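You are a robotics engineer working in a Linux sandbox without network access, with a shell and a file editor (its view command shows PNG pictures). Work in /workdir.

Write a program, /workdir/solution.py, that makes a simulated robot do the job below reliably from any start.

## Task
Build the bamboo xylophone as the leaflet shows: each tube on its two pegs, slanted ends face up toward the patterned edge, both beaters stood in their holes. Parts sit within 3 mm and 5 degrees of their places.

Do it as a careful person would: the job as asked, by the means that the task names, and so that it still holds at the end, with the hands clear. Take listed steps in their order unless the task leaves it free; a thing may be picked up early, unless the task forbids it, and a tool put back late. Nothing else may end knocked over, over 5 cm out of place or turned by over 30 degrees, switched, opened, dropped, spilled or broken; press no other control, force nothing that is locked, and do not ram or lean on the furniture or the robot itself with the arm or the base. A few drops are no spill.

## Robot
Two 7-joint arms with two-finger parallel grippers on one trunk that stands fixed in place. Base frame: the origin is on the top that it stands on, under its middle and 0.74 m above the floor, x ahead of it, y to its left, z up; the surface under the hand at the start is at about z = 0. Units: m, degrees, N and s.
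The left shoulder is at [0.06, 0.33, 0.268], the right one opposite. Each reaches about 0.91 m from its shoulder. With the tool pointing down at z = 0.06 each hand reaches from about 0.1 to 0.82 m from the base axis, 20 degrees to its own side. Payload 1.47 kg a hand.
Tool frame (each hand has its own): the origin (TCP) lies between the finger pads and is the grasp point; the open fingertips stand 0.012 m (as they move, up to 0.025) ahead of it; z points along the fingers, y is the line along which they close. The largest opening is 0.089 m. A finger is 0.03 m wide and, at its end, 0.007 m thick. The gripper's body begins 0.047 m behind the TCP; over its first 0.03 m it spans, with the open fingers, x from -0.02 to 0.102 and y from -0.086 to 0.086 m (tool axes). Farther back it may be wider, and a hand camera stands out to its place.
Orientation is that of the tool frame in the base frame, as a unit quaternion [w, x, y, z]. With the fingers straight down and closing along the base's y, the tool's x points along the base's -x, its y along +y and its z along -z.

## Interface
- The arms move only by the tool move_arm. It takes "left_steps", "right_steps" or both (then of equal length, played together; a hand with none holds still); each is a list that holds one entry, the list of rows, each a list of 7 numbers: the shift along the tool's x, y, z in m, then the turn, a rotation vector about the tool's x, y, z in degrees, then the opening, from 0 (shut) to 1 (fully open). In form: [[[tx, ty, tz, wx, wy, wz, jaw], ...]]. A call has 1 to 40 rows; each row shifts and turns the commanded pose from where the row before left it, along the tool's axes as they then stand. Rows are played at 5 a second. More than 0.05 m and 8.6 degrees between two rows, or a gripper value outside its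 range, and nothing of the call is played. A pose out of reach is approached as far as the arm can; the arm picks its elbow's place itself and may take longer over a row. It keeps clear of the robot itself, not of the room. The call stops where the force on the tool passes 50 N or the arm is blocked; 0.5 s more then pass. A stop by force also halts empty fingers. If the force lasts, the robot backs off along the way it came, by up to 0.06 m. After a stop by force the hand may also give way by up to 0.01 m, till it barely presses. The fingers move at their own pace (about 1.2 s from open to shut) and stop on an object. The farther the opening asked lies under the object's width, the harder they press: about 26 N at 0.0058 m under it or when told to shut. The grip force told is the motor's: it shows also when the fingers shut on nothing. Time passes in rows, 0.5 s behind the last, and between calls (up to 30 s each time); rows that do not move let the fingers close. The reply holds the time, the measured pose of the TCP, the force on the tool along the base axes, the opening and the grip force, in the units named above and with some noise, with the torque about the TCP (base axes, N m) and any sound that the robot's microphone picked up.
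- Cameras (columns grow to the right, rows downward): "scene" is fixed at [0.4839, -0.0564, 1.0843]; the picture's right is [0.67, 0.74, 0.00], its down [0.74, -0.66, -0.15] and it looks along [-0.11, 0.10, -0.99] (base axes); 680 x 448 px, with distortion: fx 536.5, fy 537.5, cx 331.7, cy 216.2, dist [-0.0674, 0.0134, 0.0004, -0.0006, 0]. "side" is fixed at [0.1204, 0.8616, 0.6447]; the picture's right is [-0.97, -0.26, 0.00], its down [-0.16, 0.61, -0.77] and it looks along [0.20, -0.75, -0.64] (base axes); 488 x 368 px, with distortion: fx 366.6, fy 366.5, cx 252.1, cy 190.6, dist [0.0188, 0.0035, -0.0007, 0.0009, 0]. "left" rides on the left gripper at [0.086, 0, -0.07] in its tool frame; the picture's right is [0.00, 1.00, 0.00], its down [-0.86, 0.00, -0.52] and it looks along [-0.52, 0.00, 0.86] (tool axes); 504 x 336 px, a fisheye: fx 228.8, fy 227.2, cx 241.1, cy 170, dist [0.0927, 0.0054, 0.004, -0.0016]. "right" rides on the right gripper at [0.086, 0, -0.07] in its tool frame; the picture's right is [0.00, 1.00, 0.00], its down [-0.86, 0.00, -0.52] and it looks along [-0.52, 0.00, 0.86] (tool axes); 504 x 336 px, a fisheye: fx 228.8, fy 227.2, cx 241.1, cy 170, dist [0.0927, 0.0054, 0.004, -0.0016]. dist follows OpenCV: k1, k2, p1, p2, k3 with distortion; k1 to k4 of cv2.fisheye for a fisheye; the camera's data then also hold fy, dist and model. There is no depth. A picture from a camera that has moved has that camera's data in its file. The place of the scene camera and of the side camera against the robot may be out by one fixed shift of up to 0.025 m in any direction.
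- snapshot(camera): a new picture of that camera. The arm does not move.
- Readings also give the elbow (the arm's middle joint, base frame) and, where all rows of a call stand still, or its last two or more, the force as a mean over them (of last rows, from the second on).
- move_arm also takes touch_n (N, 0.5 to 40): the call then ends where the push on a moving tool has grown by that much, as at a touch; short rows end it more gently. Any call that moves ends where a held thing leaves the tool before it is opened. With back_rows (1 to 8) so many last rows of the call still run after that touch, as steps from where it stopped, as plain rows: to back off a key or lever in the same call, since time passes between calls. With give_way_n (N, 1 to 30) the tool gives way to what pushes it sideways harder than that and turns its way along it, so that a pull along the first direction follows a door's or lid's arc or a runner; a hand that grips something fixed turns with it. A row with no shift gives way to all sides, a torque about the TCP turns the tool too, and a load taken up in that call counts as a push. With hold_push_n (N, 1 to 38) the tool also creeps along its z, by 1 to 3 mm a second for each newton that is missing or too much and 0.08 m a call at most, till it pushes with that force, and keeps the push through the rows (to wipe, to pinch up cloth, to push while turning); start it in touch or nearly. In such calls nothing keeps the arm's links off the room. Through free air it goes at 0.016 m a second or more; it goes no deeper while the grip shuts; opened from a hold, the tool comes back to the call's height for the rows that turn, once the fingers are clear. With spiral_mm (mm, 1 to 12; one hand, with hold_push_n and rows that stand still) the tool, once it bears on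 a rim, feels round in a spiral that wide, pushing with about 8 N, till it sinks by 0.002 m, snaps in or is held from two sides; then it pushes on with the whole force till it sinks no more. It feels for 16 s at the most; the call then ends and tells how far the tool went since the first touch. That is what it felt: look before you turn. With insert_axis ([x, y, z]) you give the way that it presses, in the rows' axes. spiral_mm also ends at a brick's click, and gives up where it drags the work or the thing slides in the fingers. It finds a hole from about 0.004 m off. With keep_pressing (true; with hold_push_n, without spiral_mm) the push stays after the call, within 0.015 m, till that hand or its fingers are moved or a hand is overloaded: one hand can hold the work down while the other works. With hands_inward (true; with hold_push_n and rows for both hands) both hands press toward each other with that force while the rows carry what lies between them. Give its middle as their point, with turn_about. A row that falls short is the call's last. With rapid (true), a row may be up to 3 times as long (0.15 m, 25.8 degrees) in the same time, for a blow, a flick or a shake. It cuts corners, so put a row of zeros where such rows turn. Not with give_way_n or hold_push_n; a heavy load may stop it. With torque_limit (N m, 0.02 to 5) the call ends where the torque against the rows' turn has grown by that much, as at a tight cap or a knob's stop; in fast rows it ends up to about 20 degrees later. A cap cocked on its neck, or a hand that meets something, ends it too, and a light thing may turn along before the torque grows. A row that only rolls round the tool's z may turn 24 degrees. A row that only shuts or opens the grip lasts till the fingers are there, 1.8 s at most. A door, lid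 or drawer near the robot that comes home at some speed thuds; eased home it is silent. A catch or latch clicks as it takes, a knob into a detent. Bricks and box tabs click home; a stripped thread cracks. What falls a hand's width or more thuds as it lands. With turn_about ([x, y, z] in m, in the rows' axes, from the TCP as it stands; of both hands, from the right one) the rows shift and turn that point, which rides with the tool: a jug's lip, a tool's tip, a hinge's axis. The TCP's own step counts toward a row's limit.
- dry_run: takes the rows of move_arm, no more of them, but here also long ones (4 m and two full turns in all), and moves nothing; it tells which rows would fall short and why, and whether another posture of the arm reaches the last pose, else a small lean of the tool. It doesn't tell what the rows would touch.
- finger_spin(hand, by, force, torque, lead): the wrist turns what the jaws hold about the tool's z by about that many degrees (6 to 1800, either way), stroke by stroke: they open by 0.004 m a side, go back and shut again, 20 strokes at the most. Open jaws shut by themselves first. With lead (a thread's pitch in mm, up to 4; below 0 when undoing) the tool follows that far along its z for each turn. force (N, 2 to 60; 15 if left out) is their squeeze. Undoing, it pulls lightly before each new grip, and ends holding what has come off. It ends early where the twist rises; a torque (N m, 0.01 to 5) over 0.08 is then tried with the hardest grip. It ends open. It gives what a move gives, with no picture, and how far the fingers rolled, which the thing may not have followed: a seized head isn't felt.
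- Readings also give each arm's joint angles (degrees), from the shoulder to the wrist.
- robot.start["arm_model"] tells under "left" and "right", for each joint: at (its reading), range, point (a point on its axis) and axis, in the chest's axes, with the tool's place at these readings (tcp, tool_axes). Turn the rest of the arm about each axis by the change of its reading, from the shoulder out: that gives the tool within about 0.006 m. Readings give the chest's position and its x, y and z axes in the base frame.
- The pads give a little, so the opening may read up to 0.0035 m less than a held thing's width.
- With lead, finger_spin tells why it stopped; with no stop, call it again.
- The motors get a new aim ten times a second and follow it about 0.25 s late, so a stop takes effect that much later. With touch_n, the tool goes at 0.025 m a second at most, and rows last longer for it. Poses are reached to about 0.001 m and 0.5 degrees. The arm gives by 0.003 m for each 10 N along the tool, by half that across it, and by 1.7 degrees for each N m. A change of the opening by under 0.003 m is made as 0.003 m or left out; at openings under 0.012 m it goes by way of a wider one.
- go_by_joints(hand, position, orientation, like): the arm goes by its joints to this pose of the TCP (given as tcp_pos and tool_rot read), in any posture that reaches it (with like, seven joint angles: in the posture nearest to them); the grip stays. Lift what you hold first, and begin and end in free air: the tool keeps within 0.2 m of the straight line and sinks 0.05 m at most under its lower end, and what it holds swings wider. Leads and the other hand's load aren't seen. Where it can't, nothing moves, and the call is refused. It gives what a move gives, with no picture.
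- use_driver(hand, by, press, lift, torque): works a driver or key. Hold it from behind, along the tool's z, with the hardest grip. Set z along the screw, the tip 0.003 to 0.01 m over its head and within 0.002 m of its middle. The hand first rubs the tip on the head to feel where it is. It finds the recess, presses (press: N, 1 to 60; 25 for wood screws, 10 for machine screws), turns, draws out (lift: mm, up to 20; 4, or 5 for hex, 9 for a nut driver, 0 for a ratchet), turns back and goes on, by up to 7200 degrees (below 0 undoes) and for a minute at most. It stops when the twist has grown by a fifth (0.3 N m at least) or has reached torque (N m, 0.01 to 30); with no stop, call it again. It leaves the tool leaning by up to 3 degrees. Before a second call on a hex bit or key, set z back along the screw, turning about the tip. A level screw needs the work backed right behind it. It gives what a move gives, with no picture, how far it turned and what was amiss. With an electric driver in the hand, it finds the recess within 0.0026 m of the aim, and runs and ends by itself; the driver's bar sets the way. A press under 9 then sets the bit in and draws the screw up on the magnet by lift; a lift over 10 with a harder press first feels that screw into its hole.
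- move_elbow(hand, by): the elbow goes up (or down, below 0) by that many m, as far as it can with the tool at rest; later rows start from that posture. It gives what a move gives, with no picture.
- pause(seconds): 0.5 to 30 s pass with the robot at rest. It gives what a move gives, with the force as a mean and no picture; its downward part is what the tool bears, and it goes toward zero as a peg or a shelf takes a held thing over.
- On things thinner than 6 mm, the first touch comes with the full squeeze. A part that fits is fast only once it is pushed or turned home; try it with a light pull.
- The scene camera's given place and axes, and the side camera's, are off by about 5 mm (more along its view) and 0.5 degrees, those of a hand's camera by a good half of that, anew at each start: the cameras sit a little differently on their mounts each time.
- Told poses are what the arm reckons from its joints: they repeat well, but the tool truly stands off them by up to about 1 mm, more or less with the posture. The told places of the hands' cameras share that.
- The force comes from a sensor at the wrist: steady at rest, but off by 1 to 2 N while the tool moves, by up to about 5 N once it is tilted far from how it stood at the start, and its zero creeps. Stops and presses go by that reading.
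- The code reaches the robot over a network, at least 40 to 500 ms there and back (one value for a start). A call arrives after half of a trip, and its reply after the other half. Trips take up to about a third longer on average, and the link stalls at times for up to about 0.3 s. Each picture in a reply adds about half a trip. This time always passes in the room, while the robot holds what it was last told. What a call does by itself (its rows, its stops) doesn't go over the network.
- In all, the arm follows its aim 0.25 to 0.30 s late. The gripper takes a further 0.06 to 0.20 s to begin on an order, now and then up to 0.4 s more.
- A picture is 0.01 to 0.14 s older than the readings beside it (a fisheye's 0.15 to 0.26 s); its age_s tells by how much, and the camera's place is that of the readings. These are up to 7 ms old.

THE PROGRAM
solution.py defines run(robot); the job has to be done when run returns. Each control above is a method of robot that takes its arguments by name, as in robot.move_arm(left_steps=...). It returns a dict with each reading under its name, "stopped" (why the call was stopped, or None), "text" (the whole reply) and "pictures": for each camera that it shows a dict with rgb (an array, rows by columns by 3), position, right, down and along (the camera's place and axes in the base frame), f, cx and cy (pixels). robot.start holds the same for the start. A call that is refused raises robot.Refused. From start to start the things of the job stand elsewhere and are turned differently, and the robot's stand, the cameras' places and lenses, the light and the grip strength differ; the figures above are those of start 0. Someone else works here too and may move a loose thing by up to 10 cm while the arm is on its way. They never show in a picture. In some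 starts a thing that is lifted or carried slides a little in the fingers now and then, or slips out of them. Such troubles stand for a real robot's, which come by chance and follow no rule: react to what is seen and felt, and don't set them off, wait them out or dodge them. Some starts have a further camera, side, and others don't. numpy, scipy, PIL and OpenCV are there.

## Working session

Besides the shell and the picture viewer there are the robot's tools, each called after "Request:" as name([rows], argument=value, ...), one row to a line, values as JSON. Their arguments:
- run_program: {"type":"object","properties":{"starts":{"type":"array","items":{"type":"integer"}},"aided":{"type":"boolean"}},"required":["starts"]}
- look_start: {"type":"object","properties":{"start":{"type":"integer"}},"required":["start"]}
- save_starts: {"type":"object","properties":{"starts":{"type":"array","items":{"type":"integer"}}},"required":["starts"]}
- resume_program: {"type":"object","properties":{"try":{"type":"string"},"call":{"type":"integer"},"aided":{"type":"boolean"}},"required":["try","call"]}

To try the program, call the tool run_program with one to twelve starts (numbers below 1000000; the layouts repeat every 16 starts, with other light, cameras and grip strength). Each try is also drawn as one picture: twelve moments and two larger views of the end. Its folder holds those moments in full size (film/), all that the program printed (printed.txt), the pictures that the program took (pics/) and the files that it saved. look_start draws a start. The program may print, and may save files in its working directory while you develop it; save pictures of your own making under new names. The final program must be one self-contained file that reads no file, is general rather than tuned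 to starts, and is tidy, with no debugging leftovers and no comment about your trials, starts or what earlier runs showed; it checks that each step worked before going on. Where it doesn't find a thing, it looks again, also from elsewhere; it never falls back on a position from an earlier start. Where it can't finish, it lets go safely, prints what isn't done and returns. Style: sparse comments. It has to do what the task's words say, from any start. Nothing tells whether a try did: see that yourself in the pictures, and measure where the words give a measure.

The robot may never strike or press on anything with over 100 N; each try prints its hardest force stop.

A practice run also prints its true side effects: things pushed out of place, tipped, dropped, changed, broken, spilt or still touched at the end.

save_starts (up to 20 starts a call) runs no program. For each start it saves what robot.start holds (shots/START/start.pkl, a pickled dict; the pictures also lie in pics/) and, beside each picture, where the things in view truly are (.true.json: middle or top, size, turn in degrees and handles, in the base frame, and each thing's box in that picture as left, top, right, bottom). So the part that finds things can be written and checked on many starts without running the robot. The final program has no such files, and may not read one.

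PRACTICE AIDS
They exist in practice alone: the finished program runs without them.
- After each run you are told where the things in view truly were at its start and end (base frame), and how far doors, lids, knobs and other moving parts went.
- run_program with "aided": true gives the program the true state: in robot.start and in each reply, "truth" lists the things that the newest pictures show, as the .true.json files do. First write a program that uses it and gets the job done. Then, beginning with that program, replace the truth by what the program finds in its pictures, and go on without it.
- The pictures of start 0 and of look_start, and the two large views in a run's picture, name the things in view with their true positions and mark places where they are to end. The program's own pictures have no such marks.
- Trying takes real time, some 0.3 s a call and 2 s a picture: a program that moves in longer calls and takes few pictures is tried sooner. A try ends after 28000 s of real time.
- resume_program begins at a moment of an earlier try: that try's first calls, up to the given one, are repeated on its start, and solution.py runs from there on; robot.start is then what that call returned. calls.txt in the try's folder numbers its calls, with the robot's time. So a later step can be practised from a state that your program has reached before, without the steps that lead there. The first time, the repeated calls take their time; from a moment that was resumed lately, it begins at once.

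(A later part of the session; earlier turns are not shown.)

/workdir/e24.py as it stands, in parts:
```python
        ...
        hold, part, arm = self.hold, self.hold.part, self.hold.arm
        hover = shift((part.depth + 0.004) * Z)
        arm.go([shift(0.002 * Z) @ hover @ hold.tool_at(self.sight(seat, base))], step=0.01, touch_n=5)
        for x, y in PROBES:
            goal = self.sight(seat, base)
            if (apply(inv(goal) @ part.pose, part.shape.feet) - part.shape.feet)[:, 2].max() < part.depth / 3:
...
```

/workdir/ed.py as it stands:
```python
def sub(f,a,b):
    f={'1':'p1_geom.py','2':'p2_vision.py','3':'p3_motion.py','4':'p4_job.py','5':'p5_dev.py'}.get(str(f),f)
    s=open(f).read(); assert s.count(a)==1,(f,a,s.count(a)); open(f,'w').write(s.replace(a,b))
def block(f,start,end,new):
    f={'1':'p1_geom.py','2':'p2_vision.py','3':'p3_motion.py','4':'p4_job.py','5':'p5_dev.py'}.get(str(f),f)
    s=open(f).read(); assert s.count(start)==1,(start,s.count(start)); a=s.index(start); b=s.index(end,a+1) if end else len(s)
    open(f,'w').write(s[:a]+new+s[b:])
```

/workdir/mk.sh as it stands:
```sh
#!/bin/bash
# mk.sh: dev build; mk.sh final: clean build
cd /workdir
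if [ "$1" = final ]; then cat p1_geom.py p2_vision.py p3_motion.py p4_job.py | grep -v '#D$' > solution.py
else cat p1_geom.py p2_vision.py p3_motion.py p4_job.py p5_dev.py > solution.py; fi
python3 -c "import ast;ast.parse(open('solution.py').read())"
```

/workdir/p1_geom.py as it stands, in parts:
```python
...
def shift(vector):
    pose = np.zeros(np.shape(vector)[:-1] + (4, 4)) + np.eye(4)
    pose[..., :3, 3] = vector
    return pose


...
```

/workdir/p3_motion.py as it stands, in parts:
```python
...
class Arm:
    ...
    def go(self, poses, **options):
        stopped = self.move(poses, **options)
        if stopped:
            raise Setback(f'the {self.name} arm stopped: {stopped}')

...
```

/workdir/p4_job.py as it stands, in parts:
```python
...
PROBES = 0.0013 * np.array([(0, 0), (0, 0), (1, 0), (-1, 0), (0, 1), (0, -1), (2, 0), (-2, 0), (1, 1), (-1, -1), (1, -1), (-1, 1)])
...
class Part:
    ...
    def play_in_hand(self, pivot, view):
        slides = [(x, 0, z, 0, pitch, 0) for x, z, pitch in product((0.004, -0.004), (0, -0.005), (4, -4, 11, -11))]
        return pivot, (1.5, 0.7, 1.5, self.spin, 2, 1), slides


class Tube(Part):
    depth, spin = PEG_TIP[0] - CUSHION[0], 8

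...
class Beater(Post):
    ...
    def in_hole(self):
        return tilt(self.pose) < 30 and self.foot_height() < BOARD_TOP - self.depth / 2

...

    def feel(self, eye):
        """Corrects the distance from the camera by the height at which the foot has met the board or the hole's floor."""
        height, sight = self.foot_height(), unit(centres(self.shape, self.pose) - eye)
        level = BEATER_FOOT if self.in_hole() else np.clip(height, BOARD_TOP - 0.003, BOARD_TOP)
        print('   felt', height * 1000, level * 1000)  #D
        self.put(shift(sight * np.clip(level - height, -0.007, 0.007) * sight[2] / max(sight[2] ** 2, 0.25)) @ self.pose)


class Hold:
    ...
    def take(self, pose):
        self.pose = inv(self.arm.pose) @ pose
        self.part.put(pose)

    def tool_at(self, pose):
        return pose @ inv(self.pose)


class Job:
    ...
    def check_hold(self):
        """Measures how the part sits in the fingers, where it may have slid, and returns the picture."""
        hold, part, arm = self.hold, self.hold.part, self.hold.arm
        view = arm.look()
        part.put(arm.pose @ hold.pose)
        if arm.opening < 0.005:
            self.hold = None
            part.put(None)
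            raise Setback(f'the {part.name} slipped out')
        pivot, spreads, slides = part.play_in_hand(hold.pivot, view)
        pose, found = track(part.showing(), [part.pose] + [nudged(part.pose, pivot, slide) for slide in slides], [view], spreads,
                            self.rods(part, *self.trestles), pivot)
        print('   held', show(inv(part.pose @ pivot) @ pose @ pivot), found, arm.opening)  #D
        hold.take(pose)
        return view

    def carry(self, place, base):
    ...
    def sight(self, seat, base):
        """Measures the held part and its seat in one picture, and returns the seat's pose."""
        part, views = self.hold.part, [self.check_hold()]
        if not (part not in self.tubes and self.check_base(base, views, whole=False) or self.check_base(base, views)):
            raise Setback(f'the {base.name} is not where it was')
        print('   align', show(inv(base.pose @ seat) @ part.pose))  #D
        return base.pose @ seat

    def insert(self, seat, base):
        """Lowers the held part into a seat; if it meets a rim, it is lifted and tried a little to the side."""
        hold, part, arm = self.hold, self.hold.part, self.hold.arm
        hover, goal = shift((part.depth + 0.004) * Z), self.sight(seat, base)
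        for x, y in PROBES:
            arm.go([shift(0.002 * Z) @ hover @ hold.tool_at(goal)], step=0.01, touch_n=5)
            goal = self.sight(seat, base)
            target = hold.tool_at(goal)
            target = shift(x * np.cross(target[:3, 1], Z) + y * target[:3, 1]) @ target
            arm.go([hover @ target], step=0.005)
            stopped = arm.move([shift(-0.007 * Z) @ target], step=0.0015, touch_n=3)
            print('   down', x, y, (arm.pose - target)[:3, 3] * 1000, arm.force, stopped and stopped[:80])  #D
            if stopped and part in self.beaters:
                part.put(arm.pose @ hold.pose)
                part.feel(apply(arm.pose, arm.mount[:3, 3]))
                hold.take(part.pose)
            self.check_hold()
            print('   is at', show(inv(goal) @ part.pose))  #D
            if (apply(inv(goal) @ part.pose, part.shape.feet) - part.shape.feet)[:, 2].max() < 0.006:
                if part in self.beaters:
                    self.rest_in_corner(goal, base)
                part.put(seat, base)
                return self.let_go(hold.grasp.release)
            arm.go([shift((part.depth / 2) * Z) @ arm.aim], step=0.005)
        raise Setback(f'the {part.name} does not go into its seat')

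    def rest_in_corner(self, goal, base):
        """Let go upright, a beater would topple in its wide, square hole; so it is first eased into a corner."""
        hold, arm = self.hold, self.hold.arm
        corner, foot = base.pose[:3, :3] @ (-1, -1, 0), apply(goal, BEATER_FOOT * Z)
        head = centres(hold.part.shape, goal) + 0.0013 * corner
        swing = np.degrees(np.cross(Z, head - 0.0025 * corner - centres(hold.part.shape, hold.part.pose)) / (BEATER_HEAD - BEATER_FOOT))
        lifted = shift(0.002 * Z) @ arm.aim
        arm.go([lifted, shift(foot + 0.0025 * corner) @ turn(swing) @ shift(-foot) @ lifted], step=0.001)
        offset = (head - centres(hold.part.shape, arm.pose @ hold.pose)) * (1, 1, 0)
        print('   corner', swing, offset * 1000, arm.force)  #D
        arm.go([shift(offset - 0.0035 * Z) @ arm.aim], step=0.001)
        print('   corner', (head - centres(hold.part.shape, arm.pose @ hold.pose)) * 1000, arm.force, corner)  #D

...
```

```bash
cd /workdir && python3 - <<'E'
from ed import *
sub(4,"goal) + 0.0013 * corner","goal) + 0.0011 * corner")
sub(4,"head - 0.0025 * corner","head - 0.0033 * corner")
sub(4,"foot + 0.0025 * corner","foot + 0.0033 * corner")
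sub(4,"""        hold.take(pose)
        return view
""","""        hold.take(pose if part.shows_in_hand(found) else part.pose)
        return view
""")
sub(4,"""        return pivot, (1.5, 0.7, 1.5, self.spin, 2, 1), slides
""","""        return pivot, (1.5, 0.7, 1.5, self.spin, 2, 1), slides

    def shows_in_hand(self, found):
        return found[0] > 0.2
""")
sub(4,"""    def feel(self, eye):
""","""    def shows_in_hand(self, found):
        return found[1 if self.in_hole() else 2] > 0.3

    def feel(self, eye):
""")
sub(4,"""        hover, goal = shift((part.depth + 0.004) * Z), self.sight(seat, base)
        for x, y in PROBES:
            arm.go([shift(0.002 * Z) @ hover @ hold.tool_at(goal)], step=0.01, touch_n=5)
""","""        hover = shift((part.depth + 0.004) * Z)
        for x, y in PROBES:
            arm.go([shift(0.002 * Z) @ hover @ hold.tool_at(self.sight(seat, base))], step=0.01, touch_n=5)
""")
sub(4,"""            arm.go([shift((part.depth / 2) * Z) @ arm.aim], step=0.005)
""","""            arm.go([shift(part.depth / 2 * Z) @ arm.aim, shift(0.011 * Z) @ hover @ target], step=0.005)
""")
E
./mk.sh; awk '/^== purple/{p=1} /^== blue/{p=0} p' runs/025_start13/dev.txt | cut -c1-150 | head -60;  awk '/^== orange/{p=1} /^== beater/{p=0} p' runs/025_start19/dev.txt | cut -c1-150; awk '/^== orange/{p=1} /^== red/{p=0} p' runs/025_start20/dev.txt | cut -c1-330
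```

```text
== purple tube 255.4 315.7
   options 72 48
   plan True right [ -0.    0.   19.3 180.    0.  180. ] 0.95 [ 69.88   4.38   6.06  88.44  -0.55  87.24 -65.  ] [ 74.9   34.03 -22.7   88.97  13.34  
   [pic 39 c182 t=336]   check purple tube [-0.26  0.45 -0.2   0.09 -0.14  1.6 ] [0.91 0.91 0.36] [ 0.08  0.51 -0.2 ]
   [pic 40 c185 t=341]   check purple tube [ 0.   -0.14  0.    0.39  0.    0.  ] [0.03 0.   0.  ] [-0.09 -0.11  0.  ]
the purple tube does not lie as it did; looking again
   [pic 41 c191 t=351]   [pic 42 c194 t=355]   [pic 43 c197 t=360]   [pic 44 c202 t=373]   [pic 45 c205 t=378]   [pic 46 c208 t=382]   base board [ 0.
   base stand [ 1.91  0.17  0.23 -0.4   0.09 -0.08] [0.51 0.95 0.  ]
   check pink tube [-0.57  0.37  0.66  0.39 -0.08 -2.47] [0.99 0.35 0.76] [ 0.52 -0.43  0.66]
   check blue tube [-0.26  1.32  1.44 -0.15 -0.02 -0.45] [0.9  0.54 0.7 ] [ 0.25 -1.32  1.44]
   check teal tube [ 0.26  0.62 -0.08 -0.04  0.02 -0.61] [0.92 0.86 0.33] [-0.2  -0.64 -0.08]
   check green tube [ 0.63 -0.1  -0.19 -0.07  0.1  -1.49] [0.96 0.33 0.79] [-0.08 -0.64 -0.19]
   check yellow tube [-0.05  1.14  1.19 -0.11  0.05  1.21] [0.97 0.47 0.72] [ 0.05 -1.14  1.19]
   check orange tube [0.14 1.06 0.31 0.03 0.29 0.12] [0.96 0.73 0.41] [-0.01 -1.07  0.31]
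   check red tube [-0.49  1.27  1.21 -0.12  0.07  1.2 ] [0.94 0.48 0.72] [ 0.37 -1.3   1.21]
   check beater 1 [ 0.    0.    0.   -0.    0.14 -0.26] [0.86 0.92 0.  ] [ 0.49 -0.15 -0.  ]
   check beater 2 [ 0.   -0.    0.   -0.    0.44 -0.1 ] [0.86 0.93 0.  ] [ 0.33 -0.72 -0.  ]
   candidate purple tube 0.88 [121.5  176.57  11.25 144.56   1.9   -4.33]
   [pic 47 c213 t=399]   [pic 48 c216 t=404]   [pic 49 c222 t=414]   [pic 50 c225 t=418]   located purple tube 0.96 [122.5  176.77   9.4  -37.13  -0.2
== purple tube 418.2 391.5
   options 20 20
   plan True right [  0.   -0.   19.3  -0.    0.  180. ] 1.18 [ 84.96   7.43  -2.11  84.63   0.1   88.05 120.  ] [  34.77   34.38   27.99   90.08  -17
   [pic 51 c233 t=435]   check purple tube [-0.13 -0.18 -0.31 -0.08 -0.36  0.37] [0.91 0.91 0.93] [-0.21 -0.07 -0.31]
   [pic 52 c236 t=440]   check purple tube [ 0.    0.06 -0.18  0.05  0.1   0.22] [0.9  0.91 0.93] [ 0.04  0.04 -0.18]
   at pick [ 0.43 -0.41 -0.08 -0.07 -0.03  0.15] [-0.2 -0.3  0. ]
   gripped 0.018 [-0.3 -0.2 -0.1] [ 0.51 -0.47  0.02 -0.07 -0.03  0.15]
   [pic 53 c243 t=450]   held [ 0.03 -0.25  0.54 -0.18 -0.13  0.75] [0.89 0.91 0.93] 0.018
   [pic 54 c248 t=465]   held [ 0.1   0.06  0.38  0.05  0.26 -0.92] [0.92 0.91 0.94] 0.018
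   base board [-0.76 -0.05 -0.23 -0.19  0.07  0.02] [0.83 0.66 0.72]
   align [-1.09  1.27 37.03 -0.06 -0.35  0.97]
   [pic 55 c251 t=469]   held [-0.02 -0.01  0.04 -0.01 -0.04  0.09] [0.92 0.91 0.91] 0.018
   base board [ 0.25  0.09 -0.04  0.09 -0.03  0.03] [0.82 0.71 0.7 ]
   align [-1.01  0.55 27.45 -0.05 -0.07 -0.31]
   down 0.0 0.0 [ 1.03 -0.29  0.55] [-0.2  0.   0.8] stopped in row 20 (right hand): the force on the tool changed by as much as was 
   [pic 56 c255 t=478]   held [-0.09 -0.01  0.06 -0.    0.21 -0.33] [0.92 0.91 0.91] 0.018
   is at [-0.92  0.23  0.61 -0.05 -0.37  0.48]
   [pic 57 c259 t=484]   base board [-0.82  0.04 -0.39  0.25  0.   -0.01] [0.94 0.74 0.  ]
   check purple tube [-0.76  0.77  0.64 -0.24 -0.71  0.78] [0.91 0.83 0.93] [ 0.67 -0.85  0.64]
== orange tube 224.0 496.0
   options 40 24
   plan True left [ -6.55   0.    22.32 180.    15.   180.  ] 1.63 [-26.96 -31.58   1.65 120.99  -5.62 104.05 -26.  ] [ 33.96 -33.06  34.19 151.34   6
   [pic 72 c338 t=506]   check orange tube [-0.51  0.25 -0.28 -0.07  0.03 -2.02] [0.95 0.91 0.77] [ 0.52 -0.25 -0.28]
   [pic 73 c341 t=510]   check orange tube [ 0.44 -0.33 -0.18  0.02 -0.11  0.05] [0.91 0.91 0.74] [-0.44  0.33 -0.18]
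   at pick [ 0.2   0.24 -0.07 -0.12  0.06 -0.09] [ 0.8 -0.4  0. ]
   gripped 0.0181 [ 0.5 -0.1  0.1] [ 0.08  0.33  0.27 -0.12  0.06 -0.09]
   [pic 74 c348 t=518]   held [ 0.01  0.3  -0.1   0.12 -0.02 -0.31] [0.91 0.91 0.78] 0.0181
   [pic 75 c352 t=525]   held [-0.09 -0.05  0.06 -0.07  0.06 -0.26] [0.78 0.89 0.74] 0.0181
   base board [-0.89  0.83  0.44  0.15 -0.05  0.05] [0.83 0.18 0.47]
   align [ 0.12  0.71 35.42 -0.06  0.19 -0.3 ]
   [pic 76 c355 t=528]   held [-0.05  0.    0.03 -0.02  0.01 -0.03] [0.8  0.89 0.74] 0.0181
   base board [ 0.07 -0.19  0.08 -0.03  0.01  0.  ] [0.79 0.27 0.47]
   align [-0.5  -0.73 27.47 -0.05  0.19 -0.32]
   down 0.0 0.0 [ 0.1  -0.26 17.  ] [ 1.   0.  -0.8] stopped in row 8 (left hand): the force on the tool changed by as much as was as
   [pic 77 c359 t=533]   held [ 0.05 -0.02 -0.02 -0.04 -0.03  0.  ] [0.85 0.89 0.65] 0.0181
   is at [-0.24 -0.13 16.97 -0.13  0.04 -0.13]
   [pic 78 c363 t=537]   held [-0.    0.04 -0.    0.03  0.01  0.14] [0.78 0.89 0.74] 0.0181
   base board [-0.07  0.    0.04 -0.08 -0.03  0.01] [0.77 0.27 0.5 ]
   align [-0.24 -0.01 27.69 -0.03  0.04 -0.02]
   down 0.0 0.0 [-0.12 -0.51 15.9 ] [ 0.7 -0.2 -0.7] stopped in row 8 (left hand): the force on the tool changed by as much as was as
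   [pic 79 c367 t=542]   held [-0.07 -0.07  0.04 -0.07  0.02 -0.14] [0.86 0.89 0.61] 0.0181
   is at [-0.71 -0.1  16.04 -0.1   0.06 -0.16]
   [pic 80 c371 t=546]   held [ 0.03  0.05 -0.02  0.06 -0.01  0.11] [0.8  0.89 0.7 ] 0.0181
   base board [ 0.13  0.31 -0.06  0.01 -0.   -0.01] [0.79 0.27 0.46]
   align [ 0.96 -0.72 26.98 -0.05  0.05 -0.05]
   down 0.0013 0.0 [-0.07 -0.39 -0.02] [ 1.  -0.1  0.1] stopped in row 20 (left hand): the force on the tool changed by as much as was a
   [pic 81 c375 t=553]   held [ 0.11 -0.01  0.02 -0.01 -0.02 -0.8 ] [0.89 0.83 0.48] 0.0181
   is at [ 0.89 -0.09 -0.   -0.07  0.03 -0.85]
   [pic 82 c379 t=558]   base board [ 0.7  -0.71 -0.59 -0.19  0.08 -0.05] [0.83 0.   0.  ]
   check orange tube [-0.05 -1.16  0.4   0.14  0.28 -0.52] [0.94 0.82 0.84] [ 1.1  -0.36  0.4 ]
== red tube 224.0 557.5
   options 20 20
   plan True left [ -0.    0.   19.3 180.    0.  180. ] 1.47 [-44.73 -41.78   0.46 128.79   0.36  92.94 -46.  ] [ 34.33 -50.68  29.33 161.26  24.15  6
   [pic 83 c387 t=568]   check red tube [-0.04  0.43 -1.2   0.04  0.01 -0.23] [0.95 0.91 0.76] [ 0.03 -0.43 -1.2 ]
   [pic 84 c390 t=572]   check red tube [ 0.14 -0.29  0.18  0.02 -0.14 -0.2 ] [0.95 0.91 0.8 ] [-0.13  0.29  0.18]
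   at pick [ 0.75  0.15 -0.55  0.26  0.07  0.  ] [ 1.  -0.3  0.6]
   gripped 0.0181 [ 1.1 -0.2  0.7] [ 0.75  0.25 -0.55 -0.09  0.07 -0.  ]
   [pic 85 c397 t=580]   held [-0.15  0.24  0.17 -0.31 -0.01  0.73] [0.96 0.91 0.8 ] 0.0181
   [pic 86 c401 t=588]   held [-0.42 -0.12  0.51 -0.03  0.33 -0.63] [0.96 0.91 0.8 ] 0.0181
   base board [-0.86  0.18  0.38  0.1  -0.08  0.04] [0.93 0.   0.48]
   align [-0.71  0.42 35.51 -0.07  0.47 -0.87]
   [pic 87 c404 t=591]   held [-0.02  0.02  0.01  0.01  0.    0.05] [0.96 0.91 0.8 ] 0.0181
   base board [-0.12  0.06  0.16  0.02  0.02 -0.  ] [0.91 0.   0.47]
   align [-0.48 -0.46 27.   -0.08  0.05 -0.26]
   down 0.0 0.0 [-0.23 -0.74 16.7 ] [ 0.7 -0.1  0.5] stopped in row 8 (left hand): the force on the tool changed by as much as was as
   [pic 88 c408 t=596]   held [ 0.    0.01  0.   -0.    0.01  0.01] [0.96 0.91 0.8 ] 0.0181
   is at [-0.86 -0.16 16.9  -0.08  0.06 -0.24]
   [pic 89 c412 t=600]   held [-0.01 -0.    0.02 -0.    0.01 -0.11] [0.96 0.91 0.8 ] 0.0181
   base board [-0.13 -0.18  0.14 -0.04  0.02  0.  ] [0.91 0.   0.5 ]
   align [ 0.34 -0.01 27.41 -0.04  0.13  0.14]
   down 0.0 0.0 [0.09 0.45 0.41] [0.8 0.  1.2] stopped in row 20 (left hand): the force on the tool changed by as much as was a
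   [pic 90 c416 t=607]   held [ 0.03  0.02 -0.05 -0.   -0.01 -0.15] [0.96 0.91 0.8 ] 0.0181
   is at [ 0.32  0.1   0.36 -0.04  0.21  0.06]
   [pic 91 c420 t=611]   base board [ 0.54 -0.36 -0.52  0.03  0.06 -0.03] [0.88 0.   0.  ]
   check red tube [ 0.66 -0.84  0.39 -0.04  0.01 -0.93] [0.94 0.8  0.83] [0.98 0.41 0.39]
== orange tube 528.8 380.8
   options 12 4
   plan True right [ -0.    0.   19.3 180.    0.  180. ] 0.4 [  74.19   18.87    1.12   69.27   -0.3    91.94 -138.  ] [ 52.19   0.84 -41.02 126.55   0.48  52.52 -58.72] height 0.17
   dry run: right hand would fall short: row 2, 3, 4 (row 2: the arm would meet the other arm; short by 0.122 m and 0.0 degrees; another posture of the arm reaches the last pose)
   plan True right [  0.   -0.   19.3  -0.    0.  180. ] 0.4 [74.19 18.87  1.12 69.27 -0.3  91.94 42.  ] [ 52.19   0.84 -41.02 126.55   0.48  52.52 121.28] height 0.17
   dry run: right hand would fall short: row 2, 3, 4 (row 2: the arm would meet the other arm; short by 0.122 m and 0.0 degrees; another posture of the arm reaches the last pose)
   plan True right [ -0.    0.   19.3 180.    0.  180. ] 2.2 [  74.19   18.87    1.12   69.27   -0.3    91.94 -138.  ] [ 52.19   0.84 -41.02 126.55   0.48  52.52 -58.72] height 0.17
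   dry run: right hand would fall short: row 2, 3, 4 (row 2: the arm would meet the other arm; short by 0.116 m and 0.0 degrees; another posture of the arm reaches the last pose)
   plan True right [  0.   -0.   19.3  -0.    0.  180. ] 2.2 [74.19 18.87  1.12 69.27 -0.3  91.94 42.  ] [ 52.19   0.84 -41.02 126.55   0.48  52.52 121.28] height 0.17
   dry run: right hand would fall short: row 2, 3, 4 (row 2: the arm would meet the other arm; short by 0.116 m and 0.0 degrees; another posture of the arm reaches the last pose)
   options 288 1084
   plan False right [ -0.    0.   19.3 180.    0.  180. ] 0.15 [  74.19   18.87    1.12   69.27   -0.3    91.94 -138.  ] [  75.55   36.5    -5.95   93.89    4.69   49.84 -112.18] height 0.06
   dry run: right hand would fall short: row 2, 3, 4 (row 2: the arm would meet the other arm; short by 0.122 m and 0.0 degrees; another posture of the arm reaches the last pose)
   plan False right [  0.   -0.   19.3  -0.    0.  180. ] 0.15 [74.19 18.87  1.12 69.27 -0.3  91.94 42.  ] [75.55 36.5  -5.95 93.89  4.69 49.84 67.82] height 0.06
   dry run: right hand would fall short: row 2, 3, 4 (row 2: the arm would meet the other arm; short by 0.122 m and 0.0 degrees; another posture of the arm reaches the last pose)
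   plan False right [ -0.   -2.8  19.9 180.    0.  172. ] 1.17 [  70.42   13.17    1.32   78.65    6.06   83.31 -142.  ] [  76.1    31.84   -6.91  103.92   10.6    37.23 -117.51] height 0.06
   [pic 72 c356 t=577]   check orange tube [-0.82 -0.05 -0.68 -0.01  0.12  0.2 ] [0.95 0.91 0.81] [-0.66 -0.49 -0.68]
   [pic 73 c359 t=581]   check orange tube [ 0.25  0.21 -0.13  0.01 -0.13  0.06] [0.95 0.91 0.87] [ 0.09  0.31 -0.14]
   at pick [ 0.09  0.74 -0.32  0.13 -0.18  0.12] [-1.4  1.2  0.3]
   gripped 0.0187 [-1.5  1.3  0.1] [ 0.3   0.38 -0.17  0.13 -0.18  0.12]
   [pic 74 c366 t=589]   held [ 0.34  0.38  0.25 -0.03 -0.01 -0.2 ] [0.93 0.91 0.83] 0.0187
   [pic 75 c370 t=594]   held [ 0.07 -0.02 -0.1  -0.06 -0.08 -0.11] [0.9  0.91 0.87] 0.0187
   laid [-0.47  0.22 -0.14  0.17 -0.16  0.03] [-1.3  1.4  1.1]
   [pic 76 c375 t=603]   check orange tube [-0.35 -0.29  0.07  0.02  0.16  0.24] [0.95 0.91 0.8 ] [-0.35 -0.29  0.07]
== orange tube 603.1 380.8
   options 36 20
   plan True right [ -0.    0.   19.3 180.    0.  180. ] 0.26 [  69.9    18.79    0.99   69.39   -0.3    91.83 -109.  ] [ 45.33   0.93 -34.21 126.36   0.57  52.77 -58.83] height 0.17
   [pic 77 c382 t=612]   check orange tube [-0.08 -0.32 -0.23  0.04  0.06 -0.47] [0.94 0.91 0.82] [-0.08 -0.32 -0.23]
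   [pic 78 c385 t=616]   check orange tube [ 0.06  0.43  0.07 -0.   -0.09  0.37] [0.95 0.91 0.83] [0.06 0.43 0.07]
   at pick [-0.26 -0.61 -0.12 -0.03 -0.11  0.11] [-1.7  0.6  0.5]
   gripped 0.018 [-1.6  0.7  0.6] [-0.36 -0.51 -0.12 -0.03 -0.11  0.11]
   [pic 79 c392 t=625]   held [-0.    0.22 -0.15 -0.09 -0.09 -0.5 ] [0.92 0.91 0.87] 0.018
   [pic 80 c396 t=634]   held [ 0.07  0.08 -0.1   0.1  -0.08  0.17] [0.9  0.91 0.57] 0.018
   base board [ 0.6   0.8   0.18 -0.82  0.15 -0.  ] [0.87 0.55 0.45]
   align [ 0.1  -0.22 35.41  0.83 -0.04  0.28]
   [pic 81 c399 t=637]   held [-0.02  0.01  0.03  0.02  0.03  0.04] [0.89 0.91 0.57] 0.018
   base board [-0.01  0.05 -0.09  0.05 -0.03  0.02] [0.84 0.55 0.48]
   align [ 0.5   0.62 26.78  0.14  0.07  0.35]
   down 0.0 0.0 [0.62 0.2  0.37] [-1.6  0.8  0.3] stopped in row 19 (right hand): the force on the tool changed by as much as was 
   [pic 82 c403 t=644]   held [-0.04 -0.04  0.12 -0.02  0.02  0.14] [0.94 0.91 0.57] 0.018
   is at [-0.44  0.57  0.49  0.12  0.    0.43]
   [pic 83 c407 t=650]   base board [-0.82  0.19 -0.01  0.5  -0.12 -0.02] [0.83 0.   0.  ]
   check orange tube [ 0.61  1.3   0.14 -0.32 -0.2   0.32] [0.95 0.82 0.76] [ 1.   -1.03  0.14]
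```

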